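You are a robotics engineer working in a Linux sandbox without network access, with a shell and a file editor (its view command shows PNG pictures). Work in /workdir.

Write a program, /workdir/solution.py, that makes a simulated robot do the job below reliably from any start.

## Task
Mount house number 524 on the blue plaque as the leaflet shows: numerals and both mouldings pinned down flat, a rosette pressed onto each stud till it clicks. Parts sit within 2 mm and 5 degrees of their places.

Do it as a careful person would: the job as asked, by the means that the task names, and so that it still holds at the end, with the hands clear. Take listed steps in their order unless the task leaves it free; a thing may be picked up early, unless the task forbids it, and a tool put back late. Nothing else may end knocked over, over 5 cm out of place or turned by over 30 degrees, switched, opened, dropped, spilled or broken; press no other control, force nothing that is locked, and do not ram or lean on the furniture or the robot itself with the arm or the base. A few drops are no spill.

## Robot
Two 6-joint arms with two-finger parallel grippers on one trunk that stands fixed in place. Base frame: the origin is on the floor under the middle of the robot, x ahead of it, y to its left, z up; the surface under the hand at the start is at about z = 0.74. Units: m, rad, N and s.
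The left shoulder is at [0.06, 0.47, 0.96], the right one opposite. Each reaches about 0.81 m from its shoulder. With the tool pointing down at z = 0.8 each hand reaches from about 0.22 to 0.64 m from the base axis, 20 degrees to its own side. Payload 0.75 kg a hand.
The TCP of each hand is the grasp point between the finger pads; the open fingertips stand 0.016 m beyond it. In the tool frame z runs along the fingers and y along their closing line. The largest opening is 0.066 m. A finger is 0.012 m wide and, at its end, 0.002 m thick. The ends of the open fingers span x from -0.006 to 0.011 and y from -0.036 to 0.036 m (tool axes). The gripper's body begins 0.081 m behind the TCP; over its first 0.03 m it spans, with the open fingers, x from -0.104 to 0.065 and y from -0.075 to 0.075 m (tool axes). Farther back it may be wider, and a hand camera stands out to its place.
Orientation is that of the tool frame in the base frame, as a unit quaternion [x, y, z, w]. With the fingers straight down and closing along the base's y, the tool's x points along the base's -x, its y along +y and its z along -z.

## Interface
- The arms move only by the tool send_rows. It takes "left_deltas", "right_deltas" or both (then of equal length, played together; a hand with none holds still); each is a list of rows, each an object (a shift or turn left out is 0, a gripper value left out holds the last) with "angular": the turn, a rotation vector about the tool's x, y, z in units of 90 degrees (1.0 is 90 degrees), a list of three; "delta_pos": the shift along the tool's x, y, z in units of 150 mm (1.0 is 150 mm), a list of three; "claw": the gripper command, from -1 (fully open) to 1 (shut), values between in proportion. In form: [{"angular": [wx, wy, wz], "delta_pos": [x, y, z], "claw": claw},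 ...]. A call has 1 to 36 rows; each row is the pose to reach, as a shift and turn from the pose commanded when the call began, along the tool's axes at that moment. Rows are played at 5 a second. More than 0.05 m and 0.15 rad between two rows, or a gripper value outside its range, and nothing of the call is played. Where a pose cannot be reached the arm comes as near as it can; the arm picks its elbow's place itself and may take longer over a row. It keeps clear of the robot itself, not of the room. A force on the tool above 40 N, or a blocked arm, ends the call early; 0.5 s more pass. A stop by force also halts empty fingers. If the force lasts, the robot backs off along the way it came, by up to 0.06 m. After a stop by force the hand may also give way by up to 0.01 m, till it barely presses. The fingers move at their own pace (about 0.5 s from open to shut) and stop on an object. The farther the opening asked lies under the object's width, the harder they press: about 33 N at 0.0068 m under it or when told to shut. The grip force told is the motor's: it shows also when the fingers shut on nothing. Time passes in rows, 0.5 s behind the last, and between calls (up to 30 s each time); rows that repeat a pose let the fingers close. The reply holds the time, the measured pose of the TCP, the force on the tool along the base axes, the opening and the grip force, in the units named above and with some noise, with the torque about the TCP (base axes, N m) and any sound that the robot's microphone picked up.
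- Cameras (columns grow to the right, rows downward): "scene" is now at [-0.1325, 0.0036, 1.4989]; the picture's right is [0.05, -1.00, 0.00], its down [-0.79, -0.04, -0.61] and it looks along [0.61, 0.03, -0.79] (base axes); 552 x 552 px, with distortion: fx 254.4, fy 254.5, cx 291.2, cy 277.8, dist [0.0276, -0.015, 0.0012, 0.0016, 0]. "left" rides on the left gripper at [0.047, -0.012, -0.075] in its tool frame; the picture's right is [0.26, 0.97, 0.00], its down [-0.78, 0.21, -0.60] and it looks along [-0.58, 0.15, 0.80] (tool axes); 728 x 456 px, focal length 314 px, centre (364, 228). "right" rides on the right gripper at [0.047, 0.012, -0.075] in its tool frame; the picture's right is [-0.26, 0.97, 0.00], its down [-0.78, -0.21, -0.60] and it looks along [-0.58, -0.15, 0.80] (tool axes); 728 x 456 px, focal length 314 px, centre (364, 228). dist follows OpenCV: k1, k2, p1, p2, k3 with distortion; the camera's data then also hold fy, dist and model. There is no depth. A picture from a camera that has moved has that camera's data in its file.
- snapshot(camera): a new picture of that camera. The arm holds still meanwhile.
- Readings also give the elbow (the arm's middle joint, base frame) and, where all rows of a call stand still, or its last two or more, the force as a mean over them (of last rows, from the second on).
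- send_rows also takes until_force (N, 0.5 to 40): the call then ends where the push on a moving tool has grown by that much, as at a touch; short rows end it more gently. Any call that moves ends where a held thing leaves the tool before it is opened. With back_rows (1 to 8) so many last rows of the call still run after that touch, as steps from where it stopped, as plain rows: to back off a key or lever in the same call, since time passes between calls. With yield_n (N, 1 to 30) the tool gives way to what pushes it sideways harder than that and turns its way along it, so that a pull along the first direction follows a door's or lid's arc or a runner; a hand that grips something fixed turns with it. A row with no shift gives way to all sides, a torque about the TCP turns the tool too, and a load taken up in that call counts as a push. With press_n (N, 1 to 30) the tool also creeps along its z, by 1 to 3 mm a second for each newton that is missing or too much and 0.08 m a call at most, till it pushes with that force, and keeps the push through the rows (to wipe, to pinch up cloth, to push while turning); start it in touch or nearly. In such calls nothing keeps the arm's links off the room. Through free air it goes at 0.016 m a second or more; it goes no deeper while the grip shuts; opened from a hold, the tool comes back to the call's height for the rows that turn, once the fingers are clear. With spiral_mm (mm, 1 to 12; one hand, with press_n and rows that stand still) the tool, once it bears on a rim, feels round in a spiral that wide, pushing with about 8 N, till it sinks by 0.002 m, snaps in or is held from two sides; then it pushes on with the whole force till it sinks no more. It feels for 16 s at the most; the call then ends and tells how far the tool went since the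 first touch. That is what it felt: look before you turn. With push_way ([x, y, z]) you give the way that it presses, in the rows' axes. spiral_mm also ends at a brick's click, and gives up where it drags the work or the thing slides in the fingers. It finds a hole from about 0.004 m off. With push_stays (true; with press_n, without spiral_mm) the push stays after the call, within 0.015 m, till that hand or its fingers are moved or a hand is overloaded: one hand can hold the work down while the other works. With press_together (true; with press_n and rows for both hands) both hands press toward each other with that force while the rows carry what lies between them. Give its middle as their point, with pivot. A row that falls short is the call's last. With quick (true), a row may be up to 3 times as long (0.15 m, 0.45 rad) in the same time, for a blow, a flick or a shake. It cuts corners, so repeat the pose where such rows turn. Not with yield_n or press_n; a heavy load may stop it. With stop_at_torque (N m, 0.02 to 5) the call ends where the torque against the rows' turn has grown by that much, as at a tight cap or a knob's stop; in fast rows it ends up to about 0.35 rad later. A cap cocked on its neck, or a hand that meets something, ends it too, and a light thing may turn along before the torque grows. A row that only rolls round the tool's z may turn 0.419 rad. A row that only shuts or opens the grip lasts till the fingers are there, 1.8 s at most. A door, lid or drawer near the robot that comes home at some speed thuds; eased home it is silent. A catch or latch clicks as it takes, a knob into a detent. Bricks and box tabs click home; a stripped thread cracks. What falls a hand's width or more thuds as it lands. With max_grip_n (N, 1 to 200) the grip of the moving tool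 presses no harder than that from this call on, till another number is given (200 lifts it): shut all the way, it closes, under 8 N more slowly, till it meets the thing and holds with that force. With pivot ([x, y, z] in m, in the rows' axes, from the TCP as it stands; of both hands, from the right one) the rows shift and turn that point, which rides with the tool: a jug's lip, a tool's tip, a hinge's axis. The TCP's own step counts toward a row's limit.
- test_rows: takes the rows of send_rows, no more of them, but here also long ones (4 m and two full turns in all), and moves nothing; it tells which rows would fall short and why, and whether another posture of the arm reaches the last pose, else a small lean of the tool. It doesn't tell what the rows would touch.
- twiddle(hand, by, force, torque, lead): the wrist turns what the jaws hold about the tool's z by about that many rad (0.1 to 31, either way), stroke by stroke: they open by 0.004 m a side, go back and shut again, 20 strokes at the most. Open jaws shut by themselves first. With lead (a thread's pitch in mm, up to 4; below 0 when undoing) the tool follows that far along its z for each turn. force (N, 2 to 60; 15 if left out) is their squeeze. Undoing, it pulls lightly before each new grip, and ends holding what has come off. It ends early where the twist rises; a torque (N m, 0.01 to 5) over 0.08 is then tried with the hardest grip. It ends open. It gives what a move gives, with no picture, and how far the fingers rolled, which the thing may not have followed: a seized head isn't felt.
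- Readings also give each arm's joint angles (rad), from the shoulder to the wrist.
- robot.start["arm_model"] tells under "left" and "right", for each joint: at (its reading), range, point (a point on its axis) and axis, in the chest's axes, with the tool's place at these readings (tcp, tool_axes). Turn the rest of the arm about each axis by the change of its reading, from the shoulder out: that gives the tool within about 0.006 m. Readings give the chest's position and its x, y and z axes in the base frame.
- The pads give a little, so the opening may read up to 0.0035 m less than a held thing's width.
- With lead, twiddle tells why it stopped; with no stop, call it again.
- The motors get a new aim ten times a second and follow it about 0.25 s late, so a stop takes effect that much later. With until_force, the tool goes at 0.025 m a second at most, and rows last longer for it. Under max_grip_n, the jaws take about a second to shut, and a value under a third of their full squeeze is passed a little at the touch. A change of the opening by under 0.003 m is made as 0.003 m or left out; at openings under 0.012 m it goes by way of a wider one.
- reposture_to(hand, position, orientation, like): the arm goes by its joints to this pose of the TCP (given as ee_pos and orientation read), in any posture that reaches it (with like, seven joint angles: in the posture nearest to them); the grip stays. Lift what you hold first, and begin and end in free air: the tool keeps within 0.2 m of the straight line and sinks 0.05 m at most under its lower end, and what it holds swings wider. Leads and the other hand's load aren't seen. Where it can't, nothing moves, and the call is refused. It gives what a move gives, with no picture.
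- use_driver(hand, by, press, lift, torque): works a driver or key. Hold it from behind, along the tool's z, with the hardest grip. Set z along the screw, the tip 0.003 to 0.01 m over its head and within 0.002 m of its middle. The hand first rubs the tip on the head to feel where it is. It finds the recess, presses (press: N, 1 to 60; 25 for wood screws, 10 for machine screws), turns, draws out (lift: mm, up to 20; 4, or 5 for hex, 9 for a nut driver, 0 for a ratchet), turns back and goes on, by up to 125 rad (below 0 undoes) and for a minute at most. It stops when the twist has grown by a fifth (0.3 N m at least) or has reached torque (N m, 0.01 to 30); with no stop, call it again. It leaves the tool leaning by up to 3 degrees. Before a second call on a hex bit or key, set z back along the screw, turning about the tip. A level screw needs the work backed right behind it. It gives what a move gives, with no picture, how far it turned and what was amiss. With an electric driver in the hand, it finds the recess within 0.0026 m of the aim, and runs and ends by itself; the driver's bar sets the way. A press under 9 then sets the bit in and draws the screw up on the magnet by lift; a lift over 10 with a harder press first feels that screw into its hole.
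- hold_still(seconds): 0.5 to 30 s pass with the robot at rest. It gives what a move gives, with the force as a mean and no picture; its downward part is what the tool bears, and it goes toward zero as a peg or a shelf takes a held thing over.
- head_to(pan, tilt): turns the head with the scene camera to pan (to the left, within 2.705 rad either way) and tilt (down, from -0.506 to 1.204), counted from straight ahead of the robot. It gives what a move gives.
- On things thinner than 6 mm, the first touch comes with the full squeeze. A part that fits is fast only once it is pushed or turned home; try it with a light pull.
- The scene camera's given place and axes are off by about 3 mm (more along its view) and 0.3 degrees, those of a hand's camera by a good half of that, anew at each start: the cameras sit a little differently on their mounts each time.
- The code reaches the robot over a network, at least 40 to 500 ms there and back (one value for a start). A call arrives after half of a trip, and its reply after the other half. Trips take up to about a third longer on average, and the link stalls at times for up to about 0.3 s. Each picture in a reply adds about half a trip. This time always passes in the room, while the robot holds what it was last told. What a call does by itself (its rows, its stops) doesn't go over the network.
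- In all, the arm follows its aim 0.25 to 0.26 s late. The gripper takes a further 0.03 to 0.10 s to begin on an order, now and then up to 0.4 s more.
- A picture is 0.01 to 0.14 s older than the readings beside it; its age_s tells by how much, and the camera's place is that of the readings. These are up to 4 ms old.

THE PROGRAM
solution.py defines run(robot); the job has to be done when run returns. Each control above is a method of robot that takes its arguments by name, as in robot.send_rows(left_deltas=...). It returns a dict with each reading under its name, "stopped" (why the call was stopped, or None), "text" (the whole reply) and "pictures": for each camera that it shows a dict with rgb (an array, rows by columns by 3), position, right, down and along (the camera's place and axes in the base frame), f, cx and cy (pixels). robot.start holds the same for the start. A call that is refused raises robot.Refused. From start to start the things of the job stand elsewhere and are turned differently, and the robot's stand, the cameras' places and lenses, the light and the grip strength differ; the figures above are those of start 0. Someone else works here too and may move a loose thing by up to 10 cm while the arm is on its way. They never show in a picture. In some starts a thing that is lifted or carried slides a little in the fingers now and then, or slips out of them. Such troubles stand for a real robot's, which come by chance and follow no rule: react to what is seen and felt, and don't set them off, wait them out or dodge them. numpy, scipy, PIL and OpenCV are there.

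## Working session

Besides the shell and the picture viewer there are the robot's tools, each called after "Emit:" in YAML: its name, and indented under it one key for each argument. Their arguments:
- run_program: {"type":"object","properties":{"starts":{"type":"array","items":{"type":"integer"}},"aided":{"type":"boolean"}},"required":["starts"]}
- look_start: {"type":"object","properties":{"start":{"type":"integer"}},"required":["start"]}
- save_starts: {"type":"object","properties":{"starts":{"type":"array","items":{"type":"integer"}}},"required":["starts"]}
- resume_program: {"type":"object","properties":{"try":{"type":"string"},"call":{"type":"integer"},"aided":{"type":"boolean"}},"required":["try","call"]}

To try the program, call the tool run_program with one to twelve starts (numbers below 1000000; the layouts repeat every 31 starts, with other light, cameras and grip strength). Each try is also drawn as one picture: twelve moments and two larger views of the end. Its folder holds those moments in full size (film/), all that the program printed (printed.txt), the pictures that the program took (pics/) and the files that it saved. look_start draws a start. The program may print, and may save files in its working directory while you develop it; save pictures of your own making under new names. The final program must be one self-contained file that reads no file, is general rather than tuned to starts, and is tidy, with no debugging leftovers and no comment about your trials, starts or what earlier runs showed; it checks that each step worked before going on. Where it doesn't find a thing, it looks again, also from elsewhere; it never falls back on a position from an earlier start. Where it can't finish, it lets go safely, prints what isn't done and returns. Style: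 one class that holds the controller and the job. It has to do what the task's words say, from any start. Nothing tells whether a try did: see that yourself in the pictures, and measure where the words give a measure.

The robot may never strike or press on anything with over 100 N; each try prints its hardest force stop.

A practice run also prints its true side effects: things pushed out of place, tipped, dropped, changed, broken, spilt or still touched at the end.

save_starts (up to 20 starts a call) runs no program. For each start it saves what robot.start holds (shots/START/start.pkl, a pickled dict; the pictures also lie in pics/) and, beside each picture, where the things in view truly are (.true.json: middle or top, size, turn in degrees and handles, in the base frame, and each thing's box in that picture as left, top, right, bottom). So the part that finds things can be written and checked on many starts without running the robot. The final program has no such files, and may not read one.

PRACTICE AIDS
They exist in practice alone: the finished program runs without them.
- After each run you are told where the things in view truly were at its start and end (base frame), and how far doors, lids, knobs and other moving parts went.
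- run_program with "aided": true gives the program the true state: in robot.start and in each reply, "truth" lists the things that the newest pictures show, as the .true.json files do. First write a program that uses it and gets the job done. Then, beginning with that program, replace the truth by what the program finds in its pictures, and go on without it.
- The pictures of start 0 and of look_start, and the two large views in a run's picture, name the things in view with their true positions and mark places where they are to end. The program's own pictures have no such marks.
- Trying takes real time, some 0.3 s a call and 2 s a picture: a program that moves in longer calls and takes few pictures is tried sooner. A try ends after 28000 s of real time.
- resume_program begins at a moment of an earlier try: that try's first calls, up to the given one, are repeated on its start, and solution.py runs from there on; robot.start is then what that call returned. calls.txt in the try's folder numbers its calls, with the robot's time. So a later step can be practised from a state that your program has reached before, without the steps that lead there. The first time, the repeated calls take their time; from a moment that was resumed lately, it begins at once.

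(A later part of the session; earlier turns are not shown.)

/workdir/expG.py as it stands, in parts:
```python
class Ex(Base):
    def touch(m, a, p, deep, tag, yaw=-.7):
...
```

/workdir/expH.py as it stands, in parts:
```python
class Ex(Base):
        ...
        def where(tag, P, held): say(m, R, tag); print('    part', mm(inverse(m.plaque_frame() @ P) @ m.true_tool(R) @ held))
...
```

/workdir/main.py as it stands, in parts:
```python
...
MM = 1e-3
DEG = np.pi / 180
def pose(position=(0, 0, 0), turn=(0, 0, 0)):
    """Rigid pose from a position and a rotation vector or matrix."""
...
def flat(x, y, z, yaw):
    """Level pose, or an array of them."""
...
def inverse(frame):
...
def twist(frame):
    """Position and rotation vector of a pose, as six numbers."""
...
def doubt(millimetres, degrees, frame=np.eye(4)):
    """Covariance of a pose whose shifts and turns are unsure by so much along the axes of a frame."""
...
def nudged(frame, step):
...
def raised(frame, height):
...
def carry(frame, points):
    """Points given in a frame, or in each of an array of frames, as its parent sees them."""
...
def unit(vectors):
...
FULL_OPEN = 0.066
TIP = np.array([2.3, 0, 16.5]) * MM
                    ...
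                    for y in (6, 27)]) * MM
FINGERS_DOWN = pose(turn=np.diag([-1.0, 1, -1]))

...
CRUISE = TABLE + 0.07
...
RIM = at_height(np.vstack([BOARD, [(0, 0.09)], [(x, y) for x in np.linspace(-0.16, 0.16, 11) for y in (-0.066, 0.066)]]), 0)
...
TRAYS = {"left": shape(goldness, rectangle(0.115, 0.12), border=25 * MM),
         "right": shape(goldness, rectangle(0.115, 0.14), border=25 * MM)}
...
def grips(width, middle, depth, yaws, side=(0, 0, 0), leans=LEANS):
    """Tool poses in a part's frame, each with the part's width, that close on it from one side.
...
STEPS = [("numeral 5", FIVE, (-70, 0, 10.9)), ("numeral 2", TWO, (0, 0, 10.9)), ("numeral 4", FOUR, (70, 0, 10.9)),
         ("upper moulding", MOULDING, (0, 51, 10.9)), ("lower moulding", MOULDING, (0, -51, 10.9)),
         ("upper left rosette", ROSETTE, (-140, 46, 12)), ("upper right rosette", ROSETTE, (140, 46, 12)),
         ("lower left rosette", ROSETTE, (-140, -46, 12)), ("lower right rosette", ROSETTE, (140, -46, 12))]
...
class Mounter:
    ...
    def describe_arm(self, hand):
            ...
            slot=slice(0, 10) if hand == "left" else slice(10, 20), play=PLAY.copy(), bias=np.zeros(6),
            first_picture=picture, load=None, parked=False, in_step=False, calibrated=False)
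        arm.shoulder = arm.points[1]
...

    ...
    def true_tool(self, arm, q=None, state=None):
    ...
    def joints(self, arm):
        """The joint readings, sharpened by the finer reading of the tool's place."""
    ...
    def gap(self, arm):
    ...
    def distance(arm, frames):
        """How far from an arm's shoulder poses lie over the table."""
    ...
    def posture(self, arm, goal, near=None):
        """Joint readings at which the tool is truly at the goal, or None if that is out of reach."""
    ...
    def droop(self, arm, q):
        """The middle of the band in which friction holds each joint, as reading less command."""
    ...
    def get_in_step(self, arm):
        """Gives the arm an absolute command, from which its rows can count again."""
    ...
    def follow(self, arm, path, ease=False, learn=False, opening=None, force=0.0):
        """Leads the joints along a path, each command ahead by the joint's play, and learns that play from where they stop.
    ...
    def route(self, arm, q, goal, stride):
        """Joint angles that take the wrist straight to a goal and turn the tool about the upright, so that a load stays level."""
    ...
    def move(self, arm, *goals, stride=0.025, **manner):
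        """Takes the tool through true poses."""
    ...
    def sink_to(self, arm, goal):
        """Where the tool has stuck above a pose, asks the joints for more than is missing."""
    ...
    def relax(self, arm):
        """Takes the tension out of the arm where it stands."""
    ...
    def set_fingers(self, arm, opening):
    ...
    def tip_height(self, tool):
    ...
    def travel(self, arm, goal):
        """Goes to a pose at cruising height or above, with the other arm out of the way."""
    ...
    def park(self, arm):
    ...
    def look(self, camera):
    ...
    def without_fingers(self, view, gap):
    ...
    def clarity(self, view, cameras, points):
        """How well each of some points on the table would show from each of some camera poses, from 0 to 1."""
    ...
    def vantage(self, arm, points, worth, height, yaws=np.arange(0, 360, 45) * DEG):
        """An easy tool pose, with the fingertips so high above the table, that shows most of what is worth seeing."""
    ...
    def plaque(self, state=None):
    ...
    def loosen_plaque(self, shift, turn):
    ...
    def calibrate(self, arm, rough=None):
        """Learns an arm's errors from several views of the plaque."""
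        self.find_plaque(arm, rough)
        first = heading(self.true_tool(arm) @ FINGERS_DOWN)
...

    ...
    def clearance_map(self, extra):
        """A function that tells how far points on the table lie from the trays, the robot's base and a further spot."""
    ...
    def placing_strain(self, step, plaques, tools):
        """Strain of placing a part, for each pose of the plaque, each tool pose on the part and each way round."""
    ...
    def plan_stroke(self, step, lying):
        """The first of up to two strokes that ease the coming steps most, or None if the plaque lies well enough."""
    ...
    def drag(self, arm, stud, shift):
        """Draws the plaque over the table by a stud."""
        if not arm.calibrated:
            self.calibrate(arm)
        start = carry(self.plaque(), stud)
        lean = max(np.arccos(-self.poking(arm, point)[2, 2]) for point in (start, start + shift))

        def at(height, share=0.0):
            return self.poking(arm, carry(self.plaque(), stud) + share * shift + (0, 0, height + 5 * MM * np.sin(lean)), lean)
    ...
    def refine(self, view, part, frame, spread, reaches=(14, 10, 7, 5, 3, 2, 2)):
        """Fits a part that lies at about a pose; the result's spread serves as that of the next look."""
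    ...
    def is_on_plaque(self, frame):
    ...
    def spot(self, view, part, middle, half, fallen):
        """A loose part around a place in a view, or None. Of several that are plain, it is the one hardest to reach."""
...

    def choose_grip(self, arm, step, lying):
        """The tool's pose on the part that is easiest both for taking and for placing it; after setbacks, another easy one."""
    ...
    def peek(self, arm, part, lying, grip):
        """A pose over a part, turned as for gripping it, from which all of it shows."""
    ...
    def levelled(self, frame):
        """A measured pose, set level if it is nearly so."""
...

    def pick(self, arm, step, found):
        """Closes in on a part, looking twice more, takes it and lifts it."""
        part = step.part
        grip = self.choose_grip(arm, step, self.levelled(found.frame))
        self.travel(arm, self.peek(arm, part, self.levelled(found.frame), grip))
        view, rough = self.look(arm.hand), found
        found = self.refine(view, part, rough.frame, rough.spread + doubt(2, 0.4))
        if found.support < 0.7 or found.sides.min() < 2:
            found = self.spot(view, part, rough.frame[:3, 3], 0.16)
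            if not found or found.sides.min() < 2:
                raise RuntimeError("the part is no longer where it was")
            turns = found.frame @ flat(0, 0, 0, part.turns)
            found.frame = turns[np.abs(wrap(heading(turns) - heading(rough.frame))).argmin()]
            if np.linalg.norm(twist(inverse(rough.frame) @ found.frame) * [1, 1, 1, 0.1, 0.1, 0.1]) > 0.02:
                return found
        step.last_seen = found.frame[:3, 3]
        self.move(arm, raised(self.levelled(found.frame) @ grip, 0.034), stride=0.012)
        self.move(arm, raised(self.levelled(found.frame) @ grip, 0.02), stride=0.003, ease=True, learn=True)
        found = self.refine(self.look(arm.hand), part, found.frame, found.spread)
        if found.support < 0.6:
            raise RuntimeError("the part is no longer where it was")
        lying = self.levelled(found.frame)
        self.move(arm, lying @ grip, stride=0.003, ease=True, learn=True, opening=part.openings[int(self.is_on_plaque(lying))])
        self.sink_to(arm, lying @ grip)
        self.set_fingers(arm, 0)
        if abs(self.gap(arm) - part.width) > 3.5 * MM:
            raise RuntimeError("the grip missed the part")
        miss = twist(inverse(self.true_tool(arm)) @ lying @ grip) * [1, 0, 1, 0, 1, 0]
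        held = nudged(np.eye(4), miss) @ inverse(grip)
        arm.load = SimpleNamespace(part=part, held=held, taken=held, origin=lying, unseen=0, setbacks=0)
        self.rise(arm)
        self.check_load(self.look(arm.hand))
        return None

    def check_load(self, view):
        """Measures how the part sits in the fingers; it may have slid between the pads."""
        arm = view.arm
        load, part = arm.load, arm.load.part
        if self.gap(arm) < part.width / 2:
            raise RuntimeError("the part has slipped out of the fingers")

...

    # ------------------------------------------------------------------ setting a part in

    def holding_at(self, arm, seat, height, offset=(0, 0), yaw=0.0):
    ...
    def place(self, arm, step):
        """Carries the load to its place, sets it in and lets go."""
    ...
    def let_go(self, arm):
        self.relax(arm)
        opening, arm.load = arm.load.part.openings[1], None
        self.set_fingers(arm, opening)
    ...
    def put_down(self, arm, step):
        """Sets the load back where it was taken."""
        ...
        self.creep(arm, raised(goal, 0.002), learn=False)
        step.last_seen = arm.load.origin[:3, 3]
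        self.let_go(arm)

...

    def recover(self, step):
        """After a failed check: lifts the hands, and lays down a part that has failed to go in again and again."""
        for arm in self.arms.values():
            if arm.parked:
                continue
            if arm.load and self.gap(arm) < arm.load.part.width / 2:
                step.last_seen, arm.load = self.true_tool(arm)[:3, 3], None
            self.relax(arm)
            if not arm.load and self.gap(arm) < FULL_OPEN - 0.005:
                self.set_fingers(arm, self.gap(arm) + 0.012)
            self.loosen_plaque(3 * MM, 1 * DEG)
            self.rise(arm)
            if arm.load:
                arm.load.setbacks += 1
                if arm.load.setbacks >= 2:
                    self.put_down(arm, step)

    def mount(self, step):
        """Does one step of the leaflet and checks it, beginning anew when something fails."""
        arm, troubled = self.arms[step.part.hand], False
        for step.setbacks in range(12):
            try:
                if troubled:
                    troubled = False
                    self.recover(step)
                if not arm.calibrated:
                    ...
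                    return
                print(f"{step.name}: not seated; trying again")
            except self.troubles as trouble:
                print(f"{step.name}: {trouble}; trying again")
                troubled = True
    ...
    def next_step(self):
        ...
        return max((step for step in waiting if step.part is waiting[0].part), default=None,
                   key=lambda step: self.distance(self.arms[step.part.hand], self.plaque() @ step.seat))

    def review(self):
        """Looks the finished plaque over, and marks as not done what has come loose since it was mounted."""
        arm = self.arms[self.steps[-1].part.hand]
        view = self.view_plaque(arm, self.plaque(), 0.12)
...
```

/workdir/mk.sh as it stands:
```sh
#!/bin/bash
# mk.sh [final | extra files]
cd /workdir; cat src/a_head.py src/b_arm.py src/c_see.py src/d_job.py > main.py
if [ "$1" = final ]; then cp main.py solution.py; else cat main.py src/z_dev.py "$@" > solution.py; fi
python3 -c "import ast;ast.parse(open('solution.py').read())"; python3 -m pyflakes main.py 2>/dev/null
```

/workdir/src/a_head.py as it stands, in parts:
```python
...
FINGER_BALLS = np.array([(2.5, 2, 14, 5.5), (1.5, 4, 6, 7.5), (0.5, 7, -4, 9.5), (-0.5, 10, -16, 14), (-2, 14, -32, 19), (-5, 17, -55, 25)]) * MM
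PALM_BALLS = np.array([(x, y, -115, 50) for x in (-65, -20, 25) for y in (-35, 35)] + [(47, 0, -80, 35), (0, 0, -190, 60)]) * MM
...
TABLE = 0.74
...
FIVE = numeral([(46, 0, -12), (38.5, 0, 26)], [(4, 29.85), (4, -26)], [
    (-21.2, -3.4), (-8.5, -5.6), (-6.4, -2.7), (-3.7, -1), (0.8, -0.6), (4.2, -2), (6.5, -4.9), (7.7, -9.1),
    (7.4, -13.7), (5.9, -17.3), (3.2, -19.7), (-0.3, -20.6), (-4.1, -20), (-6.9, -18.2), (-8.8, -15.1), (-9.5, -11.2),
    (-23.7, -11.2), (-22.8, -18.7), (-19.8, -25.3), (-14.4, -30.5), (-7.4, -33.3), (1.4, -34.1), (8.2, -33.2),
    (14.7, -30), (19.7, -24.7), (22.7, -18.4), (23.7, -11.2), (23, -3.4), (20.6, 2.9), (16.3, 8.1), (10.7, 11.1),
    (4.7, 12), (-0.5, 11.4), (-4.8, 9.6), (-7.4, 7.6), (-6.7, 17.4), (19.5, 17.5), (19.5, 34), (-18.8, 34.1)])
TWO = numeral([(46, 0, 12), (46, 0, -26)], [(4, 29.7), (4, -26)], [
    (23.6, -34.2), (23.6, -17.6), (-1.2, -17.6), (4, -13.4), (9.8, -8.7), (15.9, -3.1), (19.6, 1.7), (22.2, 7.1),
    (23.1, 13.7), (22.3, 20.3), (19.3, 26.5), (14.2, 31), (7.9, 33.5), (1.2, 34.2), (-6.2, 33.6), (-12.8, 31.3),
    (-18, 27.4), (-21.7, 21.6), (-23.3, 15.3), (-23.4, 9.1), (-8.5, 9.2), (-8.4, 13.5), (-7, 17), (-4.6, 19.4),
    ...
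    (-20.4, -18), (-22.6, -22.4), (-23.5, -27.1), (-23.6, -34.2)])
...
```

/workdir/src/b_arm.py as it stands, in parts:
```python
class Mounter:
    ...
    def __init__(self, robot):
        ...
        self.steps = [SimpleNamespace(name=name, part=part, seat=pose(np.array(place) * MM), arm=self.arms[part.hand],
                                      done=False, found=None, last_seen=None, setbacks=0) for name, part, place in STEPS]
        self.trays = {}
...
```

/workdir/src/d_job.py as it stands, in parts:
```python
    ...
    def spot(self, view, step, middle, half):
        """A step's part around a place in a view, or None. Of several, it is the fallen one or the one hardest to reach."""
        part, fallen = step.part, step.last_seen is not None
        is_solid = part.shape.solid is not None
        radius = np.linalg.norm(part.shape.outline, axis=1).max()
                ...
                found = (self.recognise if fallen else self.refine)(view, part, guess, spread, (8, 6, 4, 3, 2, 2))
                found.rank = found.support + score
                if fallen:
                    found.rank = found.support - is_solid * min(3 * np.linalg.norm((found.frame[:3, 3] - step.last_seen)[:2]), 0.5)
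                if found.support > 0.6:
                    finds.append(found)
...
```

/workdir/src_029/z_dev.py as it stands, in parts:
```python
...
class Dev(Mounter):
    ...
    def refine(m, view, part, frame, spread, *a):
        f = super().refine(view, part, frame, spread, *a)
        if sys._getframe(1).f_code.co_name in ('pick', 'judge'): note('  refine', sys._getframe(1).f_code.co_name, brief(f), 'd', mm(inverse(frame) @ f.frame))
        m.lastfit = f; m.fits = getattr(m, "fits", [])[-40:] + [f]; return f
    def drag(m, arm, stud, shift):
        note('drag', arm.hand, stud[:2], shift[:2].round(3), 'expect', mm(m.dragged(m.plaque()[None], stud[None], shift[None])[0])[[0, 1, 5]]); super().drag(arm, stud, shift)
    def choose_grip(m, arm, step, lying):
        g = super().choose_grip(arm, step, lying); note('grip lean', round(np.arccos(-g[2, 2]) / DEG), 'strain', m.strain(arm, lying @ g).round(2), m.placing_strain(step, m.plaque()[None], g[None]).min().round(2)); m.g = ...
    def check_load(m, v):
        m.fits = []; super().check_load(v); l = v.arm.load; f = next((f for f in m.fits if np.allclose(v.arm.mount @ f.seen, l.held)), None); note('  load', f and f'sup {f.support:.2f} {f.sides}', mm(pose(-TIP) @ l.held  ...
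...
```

```bash
cd /workdir/tmp; cat > e4.py <<'EOF'
from ed import *
sub('b','done=False, found=None, last_seen=None, setbacks=0) for name, part, place in STEPS]',
 'done=False, found=None, last_seen=None, fallen=False, setbacks=0)\n                      for name, part, place in STEPS]')
sub('b','first_picture=picture, load=None, parked=False, in_step=False, calibrated=False)','first_picture=picture, load=None, parked=False, aloft=False, in_step=False, calibrated=False)')
func('b','rise','''
    def glide(self, arm, goal, stride=0.06, **manner):
        """Takes the tool to a true pose in free air, with each joint going its shortest way in steps of so many radians."""
        start, end = self.joints(arm), self.posture(arm, goal)
        if end is None:
            raise RuntimeError("out of reach")
        self.follow(arm, list(np.linspace(start, end, 2 + int(np.abs(end - start).max() / stride))[1:]), **manner)

    def rise(self, arm):
        """Lifts the hand straight up to cruising height, slowly at first. From beside the other hand, it backs away instead."""
        here = self.true_tool(arm)
        missing = CRUISE - self.tip_height(here)
        if arm.aloft:
            if np.linalg.norm((here - self.true_tool(self.partner(arm)))[:3, 3]) < 0.14:
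                self.glide(arm, here @ pose((0, 0, -STAND_OFF)), 0.02, ease=True)
            self.glide(arm, self.parking(arm))
            arm.aloft = False
        elif missing > 0.012:
            start = self.joints(arm)
            try:
                path = self.route(arm, start, raised(here, min(missing, 0.018)), 0.004)
                path += self.route(arm, path[-1], raised(here, missing), 0.015)
            except RuntimeError:
                path = list(np.linspace(start, start - [0, missing / 0.5, 0, 0, 0, 0], 8)[1:])
            self.follow(arm, path, ease=True)
        q = self.joints(arm)
        if not arm.in_step or np.any(np.abs(q - arm.command - self.droop(arm, q)) > arm.play + 0.025):
            self.get_in_step(arm)
''')
sub('a','FINGERS_DOWN = pose(','STAND_OFF = 0.07\nFINGERS_DOWN = pose(')
sub('c','''        """Learns an arm's errors from several views of the plaque."""
''','''        """Learns an arm's errors from several views of the plaque, once."""
        if arm.calibrated:
            return
''')
sub('d','''        if not arm.calibrated:
            self.calibrate(arm)
        start = carry''','''        self.calibrate(arm)
        start = carry''')
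sub('d','''        part, fallen = step.part, step.last_seen is not None
''','''        part, fallen = step.part, step.fallen
''')
sub('d','''                found.rank = found.support + score
                if fallen:
                    found.rank = found.support - is_solid * min(3 * np.linalg.norm((found.frame[:3, 3] - step.last_seen)[:2]), 0.5)
''','''                found.rank = found.support + score * (not fallen)
                if fallen and is_solid and step.last_seen is not None:
                    found.rank -= min(3 * np.linalg.norm((found.frame[:3, 3] - step.last_seen)[:2]), 0.5)
''')
func('d','locate','''
    def locate(self, step):
        """Looks for a step's part: first where it was last seen and in its tray, then all over the table with both hands."""
        home = self.arms[step.part.hand]
        x, y = np.meshgrid(np.arange(0.24, 0.78, 0.03), np.arange(-0.69, 0.7, 0.03))
        places = np.c_[x.ravel(), y.ravel(), np.full(x.size, step.part.rest)]
        in_tray = np.all(np.abs(carry(inverse(self.trays[home.hand]), places))[:, :2] < TRAYS[home.hand].outline[2], axis=1)
        worth = 1.0 * (places[:, 1] * np.sign(home.shoulder[1]) > -0.3) + 0.1 + 20 * in_tray
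        if step.last_seen is not None:
            worth += 100 * np.exp(-(np.linalg.norm((places - step.last_seen)[:, :2], axis=1) / 0.07) ** 2)
        for attempt in range(16):
            arm = self.partner(home) if attempt // 4 % 2 and attempt > 5 else home
            step.fallen |= attempt >= 3
            self.calibrate(arm)
            yaws = np.array([-25, 0, 25] if attempt < 3 else range(0, 360, 45)) * DEG
            self.travel(arm, self.vantage(arm, places, worth, (0.16, 0.19, 0.13)[attempt % 3], yaws))
            view = self.look(arm.hand)
            found = self.spot(view, step, carry(view.camera, np.array([0, -0.03, 0.28])), 0.28)
            if found:
                return found
            worth *= 1 - 0.85 * self.clarity(self.without_fingers(view, FULL_OPEN - 0.016), view.camera[None], places)[0]
        raise RuntimeError("the part is not to be found")
''')
func('d','choose_grip','''
    def picking_strain(self, arm, part, lying):
        """Strain of each grip on a part at a pose, with more for unusual ones, ones that have missed, and a handover."""
        tools = lying @ part.grips
        strain = self.strain(arm, tools) + 1.5 * ~part.usual + 5 * ~part.from_above
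        for missed in self.missed_grips:
            apart = np.linalg.norm(carry(tools, TIP) - carry(missed, TIP), axis=1)
            strain += 2.5 * ((apart < 0.012) & (np.abs(tools[:, :3, 1] @ missed[:3, 1]) > 0.9))
        return strain

    def choose_arms(self, step, lying):
        """Settles which arm is to place a part; returns the arm that is to take it and its grips' strain for placing it."""
        part = step.part
        options = [(self.picking_strain(arm, part, lying), arm) for arm in self.arms.values()]
        strain, taker = min(options, key=lambda option: option[0].min() + 3 * (option[1].hand != part.hand))
        if not np.isfinite(strain.min()):
            raise RuntimeError("the part lies out of reach")
        direct = part.from_above[strain.argmin()]
        step.arm = taker if direct else self.partner(taker)
        return taker, strain[part.from_above] if direct else np.zeros(part.from_above.sum())

    def choose_grip(self, arm, step, lying):
        """The number of the grip that is easiest both for taking and for placing a part; after setbacks, another easy one."""
        part = step.part
        cost = self.picking_strain(arm, part, lying)
        if arm is step.arm:
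            cost += np.where(part.from_above, self.placing_strain(step, self.plaque()[None], part.grips)[0].min(1), np.inf)
        cost += 0.3 * step.setbacks * np.random.default_rng(step.setbacks).random(len(cost))
        for best in np.argsort(cost)[:np.isfinite(cost).sum()]:
            if all(self.posture(arm, raised(lying @ part.grips[best], height)) is not None for height in (0, 0.06)):
                return best
        raise RuntimeError("no grip reaches both the part and its place")
''')
func('d','pick','''
    def pick(self, arm, step, found):
        """Closes in on a part, looking twice more, takes it and lifts it. If it lies otherwise than thought, returns how."""
        part, rough = step.part, found
        choice = self.choose_grip(arm, step, self.levelled(rough.frame))
        grip, width = part.grips[choice], part.widths[choice]
        self.travel(arm, self.peek(arm, part, self.levelled(rough.frame), grip))
        view = self.look(arm.hand)
        found = (self.recognise if step.fallen else self.refine)(view, part, rough.frame, rough.spread + doubt(2, 0.4))
        if found.support < 0.7 or found.sides.min() < 2:
            found = self.spot(view, step, rough.frame[:3, 3], 0.16)
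            if not found or found.sides.min() < 2:
                raise RuntimeError("the part is no longer where it was")
        found.frame = max(found.frame @ flat(0, 0, 0, part.turns), key=lambda frame: (frame * rough.frame)[:3, :3].sum())
        if np.linalg.norm(twist(inverse(rough.frame) @ found.frame) * [1, 1, 1, 0.07, 0.07, 0.07]) > 0.02:
            return found
        step.last_seen = found.frame[:3, 3]

        def above(height):
            tool = self.levelled(found.frame) @ grip
            return pose(height * unit((0, 0, 1) - tool[2, 1] * tool[:3, 1])) @ tool

        self.move(arm, above(0.034), stride=0.012)
        self.move(arm, above(0.02), stride=0.003, ease=True, learn=True)
        found = self.refine(self.look(arm.hand), part, found.frame, found.spread)
        if found.support < 0.6:
            raise RuntimeError("the part is no longer where it was")
        lying = self.levelled(found.frame)
        for margin in (part.margins[int(self.is_on_plaque(lying))], 5 * MM):
            self.move(arm, above(0), stride=0.003, ease=True, learn=True, opening=width + margin)
            self.sink_to(arm, above(0))
            if self.true_tool(arm)[2, 3] < above(3.5 * MM)[2, 3]:
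                break
            self.move(arm, raised(self.true_tool(arm), 4 * MM), ease=True, opening=width + 5 * MM)
        self.take_hold(arm, part, lying, choice)
        self.rise(arm)
        self.check_load(self.look(arm.hand))
        return None

    def take_hold(self, arm, part, frame, choice):
        """Shuts the fingers on a part at a pose and checks that they have it."""
        grip, width = part.grips[choice], part.widths[choice]
        self.set_fingers(arm, 0)
        if abs(self.gap(arm) - width) > 3.5 * MM:
            self.missed_grips.append(frame @ grip)
            raise RuntimeError("the grip missed the part")
        miss = twist(inverse(self.true_tool(arm)) @ frame @ grip) * [1, 0, 1, 0, 1, 0]
        held = nudged(np.eye(4), miss) @ inverse(grip)
        arm.load = SimpleNamespace(part=part, width=width, held=held, taken=held, origin=frame, unseen=0, setbacks=0)
''')
sub('d','if self.gap(arm) < part.width / 2:','if self.gap(arm) < load.width / 2:')
sub('d','''    # ------------------------------------------------------------------ setting a part in
''','''    # ------------------------------------------------------------------ turning a fallen part up, from hand to hand

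    @staticmethod
    def hand_balls(opening):
        """Balls that together hold the hand: their middles in the tool's frame and their radii."""
        fingers = [(FINGER_BALLS + (0, opening / 2, 0, 0)) * (1, side, 1, 1) for side in (1, -1)]
        return np.hsplit(np.vstack([*fingers, PALM_BALLS]), [3])

    def plan_handover(self, giver, step):
        """The pose in which a held part is best offered to the other hand, and the number of that hand's grip on it."""
        part, holding = step.part, inverse(giver.load.held)
        cost = self.placing_strain(step, self.plaque()[None], part.grips)[0].min(1) + 1.5 * ~part.usual
        theirs, their_radii = self.hand_balls(giver.load.width + 6 * MM)
        for number, (grip, width) in enumerate(zip(part.grips, part.widths)):
            ours, our_radii = self.hand_balls(width + part.margins[1])
            apart = np.linalg.norm(carry(grip, ours)[:, None] - carry(holding, theirs), axis=2) - our_radii - their_radii.T
            cost[number] += np.exp(1 - apart.min() / (5 * MM)) if part.from_above[number] and apart.min() > 0 else np.inf
        numbers = np.flatnonzero(np.isfinite(cost))
        turns = np.array([pose(turn=turn) for turn in Rotation.random(3000, random_state=step.setbacks).as_matrix()])
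        offers = np.vstack([pose((x, y, z)) @ turns for x in (0.34, 0.42) for y in (-0.06, 0, 0.06) for z in (0.89, 0.96)])
        body = carry(offers, part.body[[part.body[:, 0].argmin(), part.body[:, 0].argmax()]])
        giving = self.strain_aloft(giver, offers @ holding) + np.where(np.all(body[..., ::2] > (0.28, CRUISE + 0.03), (1, 2)), 0, np.inf)
        keep = np.argsort(giving)[:2500]
        tools = offers[keep, None] @ part.grips[numbers]
        total = giving[keep, None] + cost[numbers] + self.strain_aloft(step.arm, tools)
        for best in np.argsort(total, axis=None)[:min(np.isfinite(total).sum(), 200)]:
            offer, number = offers[keep[best // len(numbers)]], numbers[best % len(numbers)]
            if all(self.posture(arm, offer @ tool @ pose((0, 0, -back))) is not None
                   for arm, tool in ((giver, holding), (step.arm, part.grips[number])) for back in (-0.02, STAND_OFF + 0.01)):
                return offer, number
        raise RuntimeError("the hands cannot meet round the part")

    def free_spot(self, arm, part):
        """A pose in which an arm can lay the part that it holds on the bare table."""
        grid = np.meshgrid(np.arange(0.3, 0.6, 0.03), np.arange(-0.6, 0.6, 0.03), part.rest - 4 * MM, np.arange(0, 360, 30) * DEG)
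        spots = flat(*(axis.ravel() for axis in grid))
        room = self.clearance_map(carry(self.plaque(), RIM)[:, :2])(carry(spots, part.body)).min(1)
        return spots[np.argmin(self.strain(arm, spots @ inverse(arm.load.held)) + 100 * np.maximum(0.04 - room, 0))]

    def hand_over(self, giver, step):
        """Passes a part to the other hand, which takes it by its face and so can set it in."""
        part, taker = step.part, step.arm
        offer, choice = self.plan_handover(giver, step)
        grip = part.grips[choice]
        for arm in (giver, taker):
            self.park(arm)
        giver.aloft = True
        self.glide(giver, offer @ inverse(giver.load.held))
        self.check_load(self.look(giver.hand))
        frame, spread = self.true_tool(giver) @ giver.load.held, doubt(6, 1.5)
        taker.aloft = True
        self.glide(taker, frame @ grip @ pose((0, 0, -STAND_OFF)))
        for back in (0.04, 0.022, 0):
            view = self.look(taker.hand)
            starts = [pose((x, y, z)) @ frame for x, y, z in np.vstack([np.zeros(3), np.eye(3), -np.eye(3)]) * 6 * MM * (back > 0.03)]
            found = max((self.refine(view, part, start, spread) for start in starts), key=lambda found: found.support)
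            if found.support < 0.5:
                raise RuntimeError("the offered part cannot be made out")
            frame, spread = found.frame, found.spread
            self.glide(taker, frame @ grip @ pose((0, 0, -back)), 0.008, ease=True, opening=part.widths[choice] + part.margins[1])
        self.take_hold(taker, part, frame, choice)
        taker.load.origin = self.free_spot(taker, part)
        opening, giver.load = giver.load.width + 10 * MM, None
        self.set_fingers(giver, opening)
        self.park(giver)
        self.check_load(self.look(taker.hand))

    # ------------------------------------------------------------------ setting a part in
''')
sub('d','opening, arm.load = arm.load.part.openings[1], None','opening, arm.load = arm.load.width + arm.load.part.margins[1], None')
func('d','fetch','''
    def fetch(self, step):
        """Finds a step's part, draws the plaque within reach if need be, and takes the part; returns the arm that has it."""
        found, step.found = step.found, None
        for _ in range(4):
            found = found or self.locate(step)
            step.last_seen = found.frame[:3, 3]
            for _ in range(5):
                taker, picking = self.choose_arms(step, self.levelled(found.frame))
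                stroke = self.plan_stroke(step, self.levelled(found.frame), picking)
                if stroke is None:
                    break
                riding = inverse(self.plaque()) @ found.frame if self.is_on_plaque(found.frame) else None
                self.drag(*stroke)
                found.frame = found.frame if riding is None else self.plaque() @ riding
            for arm in (step.arm, taker):
                self.calibrate(arm)
            found = self.pick(taker, step, found)
            if taker.load:
                return taker
        raise RuntimeError("the part does not lie still")

    def note_fall(self, step, place):
        """From now on, this part and its like are looked for near a place and in any attitude."""
        for like in self.steps:
            if like.part is step.part:
                like.fallen, like.last_seen = True, place
''')
func('d','recover','''
    def recover(self, step):
        """After a failed check: frees and lifts the hands, and lays down a part that has failed to go in again and again."""
        busy = [arm for arm in self.arms.values() if arm.load or not arm.parked]
        for arm in busy:
            if arm.load and self.gap(arm) < arm.load.width / 2:
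                arm.load = None
                self.note_fall(step, self.true_tool(arm)[:3, 3])
            self.relax(arm)
            if not arm.load and self.gap(arm) < FULL_OPEN - 0.005:
                self.set_fingers(arm, self.gap(arm) + 0.012)
        self.loosen_plaque(3 * MM, 1 * DEG)
        for arm in sorted(busy, key=lambda arm: arm.load is not None):
            self.rise(arm)
            if arm.load:
                arm.load.setbacks += 1
                if arm.load.setbacks >= 2:
                    self.put_down(arm, step)
''')
sub('d','''        step.last_seen = arm.load.origin[:3, 3]
''','''        self.note_fall(step, arm.load.origin[:3, 3])
''')
sub('d','''        arm, troubled = self.arms[step.part.hand], False
''','''        troubled = False
''')
sub('d','''                if not arm.calibrated:
                    self.calibrate(arm)
                if not arm.load:
                    self.fetch(arm, step)
                self.place(arm, step)
''','''                holder = next((arm for arm in self.arms.values() if arm.load), None) or self.fetch(step)
                arm = step.arm = holder if holder.load.held[2, 2] < -0.6 else self.partner(holder)
                if arm is not holder:
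                    self.hand_over(holder, step)
                self.place(arm, step)
''')
sub('d','''                print(f"{step.name}: not seated; trying again")
''','''                print(f"{step.name}: not seated; trying again")
                step.fallen |= step.found is None
''')
sub('d','key=lambda step: self.distance(self.arms[step.part.hand], self.plaque() @ step.seat))','key=lambda step: self.distance(step.arm, self.plaque() @ step.seat))')
sub('d','arm = self.arms[self.steps[-1].part.hand]','arm = self.steps[-1].arm')
# dev harness
sub('z','''        g = super().choose_grip(arm, step, lying); note('grip lean', round(np.arccos(-g[2, 2]) / DEG), 'strain', m.strain(arm, lying @ g).round(2), m.placing_strain(step, m.plaque()[None], g[None]).min().round(2)); m.g = g; return g
''','''        i = super().choose_grip(arm, step, lying); g = step.part.grips[i]; note('grip', arm.hand, i, 'placer', step.arm.hand, 'lean', round(np.arccos(-g[2, 2]) / DEG), 'tilt', round(np.arccos(lying[2, 2]) / DEG), 'strain', m.strain(arm, lying @ g).round(2), m.placing_strain(step, m.plaque()[None], g[None]).min().round(2)); return i
    def take_hold(m, arm, part, frame, i):
        m.g = part.grips[i]; note('  hold', arm.hand, 'err', mm(pose(-TIP) @ inverse(frame @ m.g) @ m.true_tool(arm) @ pose(TIP)))
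        try: super().take_hold(arm, part, frame, i)
        finally: note('  gap', m.gap(arm), 'F', m.now[arm.hand + '_contact_force'])
    def plan_handover(m, giver, step):
        o, i = super().plan_handover(giver, step); note('handover', giver.hand, 'offer', mm(o), 'grip', i, 'q', m.posture(giver, o @ inverse(giver.load.held)).round(2), m.posture(step.arm, o @ step.part.grips[i]).round(2)); return o, i
    def glide(m, arm, goal, *a, **k):
        super().glide(arm, goal, *a, **k); note('    glide', arm.hand[0], 'err', mm(pose(-TIP) @ inverse(goal) @ m.true_tool(arm) @ pose(TIP)), 'F', m.now[arm.hand + '_contact_force'])
''')
sub('z',"in ('pick', 'judge')","in ('pick', 'judge', 'hand_over')")
sub('z','''    def drag(m''','''    def recognise(m, *a):
        m.fits = []; f = super().recognise(*a)
        if sys._getframe(1).f_code.co_name == 'pick': note('  recognise', brief(f), 'tilt', round(np.arccos(f.frame[2, 2]) / DEG), [(round(np.arccos(x.frame[2, 2]) / DEG), round(x.support, 2), round(x.rank, 2)) for x in m.fits if hasattr(x, 'rank')])
        return f
    def drag(m''')
EOF
python3 e4.py; cd ..; ./mk.sh; grep -n "openings\|\.width\b" main.py
```

```text
1311:        if self.gap(arm) < load.width / 2:
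1347:        theirs, their_radii = self.hand_balls(giver.load.width + 6 * MM)
1397:        opening, giver.load = giver.load.width + 10 * MM, None
1509:        opening, arm.load = arm.load.width + arm.load.part.margins[1], None
1601:            if arm.load and self.gap(arm) < arm.load.width / 2:
```

```bash
cd /workdir/tmp; cat > e5.py <<'EOF'
from ed import *
sub('d','arm.load = SimpleNamespace(part=part, width=width, held=held, taken=held, origin=frame, unseen=0, setbacks=0)',
 'arm.load = SimpleNamespace(part=part, width=width, from_above=part.from_above[choice], held=held, taken=held,\n                                   origin=frame, unseen=0, setbacks=0)')
sub('d','holder if holder.load.held[2, 2] < -0.6 else','holder if holder.load.from_above else')
EOF
python3 e5.py; cd ..; ./mk.sh; cd tmp; cat > t6.py <<'EOF'
from rp import *
r=Run(29,22); m=r.mounter(); r.restore(m,len(r.log)-1)
for s in m.steps: s.done=False
m.state[20:]=0.42,0,-np.pi/2
def test(step,lying,label):
    t=time.time()
    try:
        taker,p=m.choose_arms(step,lying); i=m.choose_grip(taker,step,lying); part=step.part
        print(label,'taker',taker.hand,'placer',step.arm.hand,'grip',i,'above',part.from_above[i],end=' ')
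        if taker is step.arm: print(); return
        taker.load=SimpleNamespace(part=part,width=part.widths[i],held=inverse(part.grips[i]))
        o,j=m.plan_handover(taker,step); a,b=o@part.grips[i],o@part.grips[j]
        print('->',j,'offer',o[:3,3],'z',a[:3,2].round(2),b[:3,2].round(2),'strain',m.strain_aloft(taker,a[None]).round(1),m.strain_aloft(step.arm,b[None]).round(1),f'{time.time()-t:.1f}s')
        for arm,T in ((taker,a),(step.arm,b@pose((0,0,-.07)))):
            q0,q1=m.posture(arm,m.parking(arm)),m.posture(arm,T); fr=np.array([m.true_tool(arm,q) for q in np.linspace(q0,q1,20)])
            P,R=m.hand_balls(.03); W=carry(fr,P)
            B=carry(fr@taker.load.held,part.body) if arm is taker else W
            print('      ',arm.hand,q1.round(2),'lowest',((W[...,2]-R.T).min()-TABLE).round(3),(B[...,2].min()-TABLE).round(3),'min x',(W[...,0]-R.T).min().round(3),B[...,0].min().round(3))
        taker.load=None
    except RuntimeError as e: print(label,'ERR',e)
    for a in m.arms.values(): a.load=None
rng=np.random.default_rng(0)
for k,turn,y in [(0,(0,180,0),.25),(1,(0,180,0),.2),(2,(0,180,0),.3),(0,(0,90,0),.2),(0,(0,35,0),.2),(3,(90,0,0),-.25),(3,(-90,0,0),-.2),(3,(180,0,0),-.2),(5,(180,0,0),-.2),(5,(90,0,0),-.2),(5,(0,90,0),-.3),(5,(0,0,0),.3)]:
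    test(m.steps[k],flat(.45,y,TABLE+.008,rng.uniform(0,6.28))@pose(turn=np.array(turn)*DEG),f'{k} {turn}')
EOF
python3 t6.py
```

```text
0 (0, 180, 0) taker left placer right grip 57 above False -> 17 offer [ 0.42 -0.06  0.96] z [-0.05 -0.72 -0.69] [-0.27  0.95  0.13] strain [1.3] [2.1] 0.1s
       left [0.78 0.59 1.26 0.76 0.93 2.49] lowest 0.107 0.108 min x 0.3 0.32
       right [0.28 0.74 1.61 1.75 1.65 1.11] lowest 0.078 0.128 min x 0.3 0.335
1 (0, 180, 0) taker left placer right grip 66 above False -> 1 offer [ 0.42 -0.06  0.96] z [-0.05 -0.96 -0.27] [-0.21  0.96  0.17] strain [1.5] [2.4] 0.1s
       left [ 0.69  0.7   1.29  1.52  0.95 -0.63] lowest 0.106 0.104 min x 0.3 0.32
       right [ 0.32  0.73  1.73  1.83  1.63 -1.38] lowest 0.093 0.142 min x 0.3 0.335
2 (0, 180, 0) taker left placer right grip 48 above False -> 20 offer [ 0.42 -0.06  0.96] z [-0.09 -0.97 -0.22] [-0.05  0.97  0.26] strain [1.6] [2.7] 0.1s
       left [ 0.68  0.72  1.34  1.62  1.01 -0.1 ] lowest 0.104 0.104 min x 0.3 0.333
       right [ 0.37  0.67  1.95  2.05  1.64 -0.88] lowest 0.077 0.127 min x 0.3 0.335
0 (0, 90, 0) taker left placer right grip 93 above False 0 (0, 90, 0) ERR the hands cannot meet round the part
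0 (0, 35, 0) taker left placer left grip 12 above True 
3 (90, 0, 0) taker right placer left grip 201 above False -> 14 offer [0.34 0.06 0.96] z [ 0.16  0.54 -0.83] [-0.7  -0.53 -0.48] strain [0.4] [0.8] 0.1s
       right [ 1.1   0.51  1.19  0.2   0.85 -1.04] lowest 0.107 0.107 min x 0.184 0.225
       left [0.5  0.75 0.98 0.95 1.91 0.05] lowest 0.167 0.173 min x 0.3 0.335
3 (-90, 0, 0) taker right placer left grip 174 above False -> 5 offer [0.42 0.   0.96] z [ 0.31  0.42 -0.85] [-0.16 -0.86 -0.48] strain [0.6] [0.9] 0.1s
       right [ 0.99  0.43  1.37  0.02  0.79 -1.66] lowest 0.107 0.107 min x 0.222 0.225
       left [ 0.52  0.47  1.47  1.14  1.18 -0.35] lowest 0.166 0.171 min x 0.3 0.335
3 (180, 0, 0) taker right placer left grip 120 above False -> 6 offer [0.42 0.06 0.96] z [-0.05  0.94 -0.35] [-0.14 -0.99 -0.02] strain [1.4] [2.1] 0.1s
       right [ 0.71  0.65  1.23  1.43  0.86 -1.27] lowest 0.107 0.087 min x 0.3 0.225
       left [0.32 0.57 1.8  1.66 1.48 1.26] lowest 0.101 0.151 min x 0.3 0.335
5 (180, 0, 0) taker right placer left grip 210 above False -> 49 offer [0.42 0.06 0.96] z [-0.    0.95 -0.3 ] [ 0.05 -0.98  0.17] strain [1.8] [2.8] 0.2s
       right [ 0.71  0.61  1.47  1.7   0.8  -0.83] lowest 0.105 0.107 min x 0.3 0.37
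       left [0.38 0.62 1.99 2.   1.57 0.2 ] lowest 0.065 0.115 min x 0.3 0.335
5 (90, 0, 0) taker right placer left grip 90 above False -> 36 offer [ 0.34 -0.06  0.96] z [-0.5   0.71 -0.51] [ 0.16 -0.5  -0.85] strain [1.] [0.5] 0.1s
       right [0.57 0.49 1.55 1.14 1.37 1.23] lowest 0.107 0.104 min x 0.3 0.331
       left [1.03 0.36 1.3  0.12 1.   1.6 ] lowest 0.167 0.173 min x 0.222 0.272
5 (0, 90, 0) taker right placer left grip 108 above False -> 18 offer [0.34 0.   0.89] z [-0.6   0.71 -0.36] [ 0.35 -0.17 -0.92] strain [1.] [0.4] 0.1s
       right [0.65 0.84 1.29 1.3  1.42 0.81] lowest 0.072 0.096 min x 0.3 0.332
       left [ 1.17  0.4   1.41 -0.34  1.11 -1.07] lowest 0.167 0.173 min x 0.153 0.203
5 (0, 0, 0) taker left placer left grip 66 above True 
```

```bash
cd /workdir/tmp; cat > e6.py <<'EOF'
from ed import *
func('d','hand_balls','''
    @staticmethod
    def crowding(part, holding, held_width):
        """For each grip on a part, a cost that grows as its hand nears the one that holds the part; infinite if they touch."""
        def balls(tool, opening):
            fingers = [(FINGER_BALLS + (0, opening / 2, 0, 0)) * (1, side, 1, 1) for side in (1, -1)]
            middles, radii = np.hsplit(np.vstack([*fingers, PALM_BALLS]), [3])
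            return carry(tool, middles), radii

        theirs, their_radii = balls(holding, held_width + 5 * MM)
        others = [balls(grip, width + part.margins[1]) for grip, width in zip(part.grips, part.widths)]
        room = np.array([(np.linalg.norm(ours[:, None] - theirs, axis=2) - radii - their_radii.T).min() for ours, radii in others])
        return np.where(part.from_above & (room > 0), np.exp(1 - room / (5 * MM)), np.inf)
''')
sub('d','''        theirs, their_radii = self.hand_balls(giver.load.width + 6 * MM)
        for number, (grip, width) in enumerate(zip(part.grips, part.widths)):
            ours, our_radii = self.hand_balls(width + part.margins[1])
            apart = np.linalg.norm(carry(grip, ours)[:, None] - carry(holding, theirs), axis=2) - our_radii - their_radii.T
            cost[number] += np.exp(1 - apart.min() / (5 * MM)) if part.from_above[number] and apart.min() > 0 else np.inf
''','''        cost += self.crowding(part, holding, giver.load.width)
''')
EOF
python3 e6.py; cd ..; ./mk.sh; cd tmp; cat > t7.py <<'EOF'
from rp import *
for nm,p in (('5',FIVE),('2',TWO),('4',FOUR)):
    print(nm)
    for i in range(36,len(p.grips),9):
        print(i,[f'{Mounter.crowding(p,p.grips[j],p.widths[j]).min():.1f}' for j in range(i,i+9)])
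p=ROSETTE
for i in (72,144,216): print(i,[f'{Mounter.crowding(p,p.grips[j],p.widths[j]).min():.1f}' for j in range(i,i+6)])
p=MOULDING
for i in range(54,len(p.grips),18): print(i,[f'{Mounter.crowding(p,p.grips[j],p.widths[j]).min():.1f}' for j in range(i,i+9)])
EOF
python3 t7.py
```

```text
5
36 ['0.1', '0.0', '0.0', '0.0', '0.0', '0.0', '0.0', '0.0', '0.0']
45 ['0.0', '0.0', '0.0', '0.0', '0.0', '0.0', '0.0', '0.1', '0.1']
54 ['0.0', '0.0', '0.0', '0.0', '0.0', '0.0', '0.0', '0.1', '0.1']
63 ['0.1', '0.0', '0.0', '0.0', '0.0', '0.0', '0.0', '0.0', '0.0']
72 ['0.0', '0.0', '0.0', '0.0', '0.1', '0.2', '0.4', '1.8', 'inf']
81 ['inf', '0.5', '0.1', '0.0', '0.0', '0.0', '0.0', '0.0', '0.0']
90 ['0.0', '0.0', '0.0', '0.0', '0.1', '0.2', '0.4', '1.8', 'inf']
99 ['inf', '0.5', '0.1', '0.0', '0.0', '0.0', '0.0', '0.0', '0.0']
2
36 ['0.0', '0.0', '0.0', '0.0', '0.0', '0.0', '0.0', '0.1', '0.1']
45 ['0.1', '0.0', '0.0', '0.0', '0.0', '0.0', '0.0', '0.0', '0.0']
54 ['0.1', '0.0', '0.0', '0.0', '0.0', '0.0', '0.0', '0.0', '0.0']
63 ['0.0', '0.0', '0.0', '0.0', '0.0', '0.0', '0.0', '0.1', '0.1']
72 ['inf', '0.7', '0.2', '0.0', '0.0', '0.0', '0.0', '0.0', '0.0']
81 ['0.0', '0.0', '0.0', '0.0', '0.1', '0.2', '0.8', '2.6', 'inf']
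90 ['inf', '0.7', '0.2', '0.0', '0.0', '0.0', '0.0', '0.0', '0.0']
99 ['0.0', '0.0', '0.0', '0.0', '0.1', '0.2', '0.8', '2.6', 'inf']
4
36 ['0.1', '0.1', '0.0', '0.0', '0.0', '0.0', '0.0', '0.0', '0.0']
45 ['0.0', '0.0', '0.0', '0.0', '0.0', '0.0', '0.1', '0.1', '0.2']
54 ['0.0', '0.0', '0.0', '0.0', '0.0', '0.0', '0.0', '0.1', '0.2']
63 ['0.1', '0.1', '0.0', '0.0', '0.0', '0.0', '0.0', '0.0', '0.0']
72 ['0.0', '0.0', '0.0', '0.0', '0.0', '0.1', '0.4', '1.3', 'inf']
81 ['inf', '0.5', '0.1', '0.1', '0.0', '0.0', '0.0', '0.0', '0.0']
90 ['0.0', '0.0', '0.0', '0.0', '0.0', '0.1', '0.3', '1.1', 'inf']
99 ['inf', '0.6', '0.1', '0.1', '0.0', '0.0', '0.0', '0.0', '0.0']
72 ['1.4', 'inf', 'inf', 'inf', 'inf', 'inf']
144 ['0.3', '0.2', '0.3', '0.3', '0.3', '0.4']
216 ['1.9', '1.4', '1.2', '1.1', '0.9', '0.7']
54 ['0.3', '0.1', '0.0', '0.0', '0.0', '0.0', '0.0', '0.0', '0.0']
72 ['0.0', '0.0', '0.0', '0.0', '0.0', '0.0', '0.0', '0.0', '0.0']
90 ['0.0', '0.0', '0.0', '0.0', '0.0', '0.0', '0.3', '0.9', 'inf']
108 ['0.0', '0.0', '0.0', '0.0', '0.0', '0.0', '0.0', '0.0', '0.0']
126 ['0.0', '0.0', '0.0', '0.0', '0.0', '0.0', '0.0', '0.0', '0.0']
144 ['0.0', '0.0', '0.0', '0.0', '0.0', '0.0', '0.0', '0.0', '0.1']
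162 ['0.3', '0.1', '0.0', '0.0', '0.0', '0.0', '0.0', '0.0', '0.0']
180 ['0.0', '0.0', '0.0', '0.0', '0.0', '0.0', '0.0', '0.0', '0.0']
198 ['0.0', '0.0', '0.0', '0.0', '0.0', '0.0', '0.3', '0.9', 'inf']
```

```bash
cd /workdir/tmp; cat > e7.py <<'EOF'
from ed import *
sub('d','''.min(1), np.inf)
        cost += 0.3''','''.min(1), np.inf)
        else:
            for number in np.flatnonzero(np.isfinite(cost)):
                cost[number] += self.crowding(part, part.grips[number], part.widths[number]).min()
        cost += 0.3''')
EOF
python3 e7.py; cd ..; cat > expK.py <<'EOF'

class Ex(Dev):
    """drops every part once on its way to the plaque"""
    def place(m, arm, step):
        if not hasattr(m, 'rng'): m.rng = np.random.default_rng(int(P.start['left_ee_pos'][0] * 1e4)); m.dropped = []
        if step.name in m.dropped: return super().place(arm, step)
        m.dropped.append(step.name); rng = m.rng
        here = m.true_tool(arm); to = (m.plaque() @ step.seat)[:3, 3] - here[:3, 3]; to[2] = 0
        share = rng.uniform(0.0, 0.7)
        while m.posture(arm, pose(to * (share + .2)) @ here) is None: share -= .05
        m.park(m.partner(arm)); m.move(arm, pose(to * share) @ here)
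        m.move(arm, pose(to * (share + .2)) @ here, opening=min(m.gap(arm) + 0.008, 0.066))
        m.set_fingers(arm, 0)
        raise RuntimeError('TEST DROP')
    def spot(m, view, step, *a):
        f = super().spot(view, step, *a)
        if step.fallen:
            key = {'n': 'numeral ' + {'5': 'five', '2': 'two', '4': 'four'}.get(step.name[-1], '')}.get(step.name[0], 'gold ' + step.name.split()[-1])
            c = f.frame[:3, 3] if f else step.last_seen if step.last_seen is not None else np.zeros(3)
            t = min((t for t in P.truth or [] if t['name'].startswith(key)), key=lambda t: np.linalg.norm(np.array(t['centre']) - c), default=None)
            note('  TRUTH', t and (t['name'], t['centre'], t['yaw'], t.get('tilt')), 'mine tilt', f and round(np.arccos(f.frame[2, 2]) / DEG))
        return f
EOF
./mk.sh expK.py
```

```text
(no output)
```

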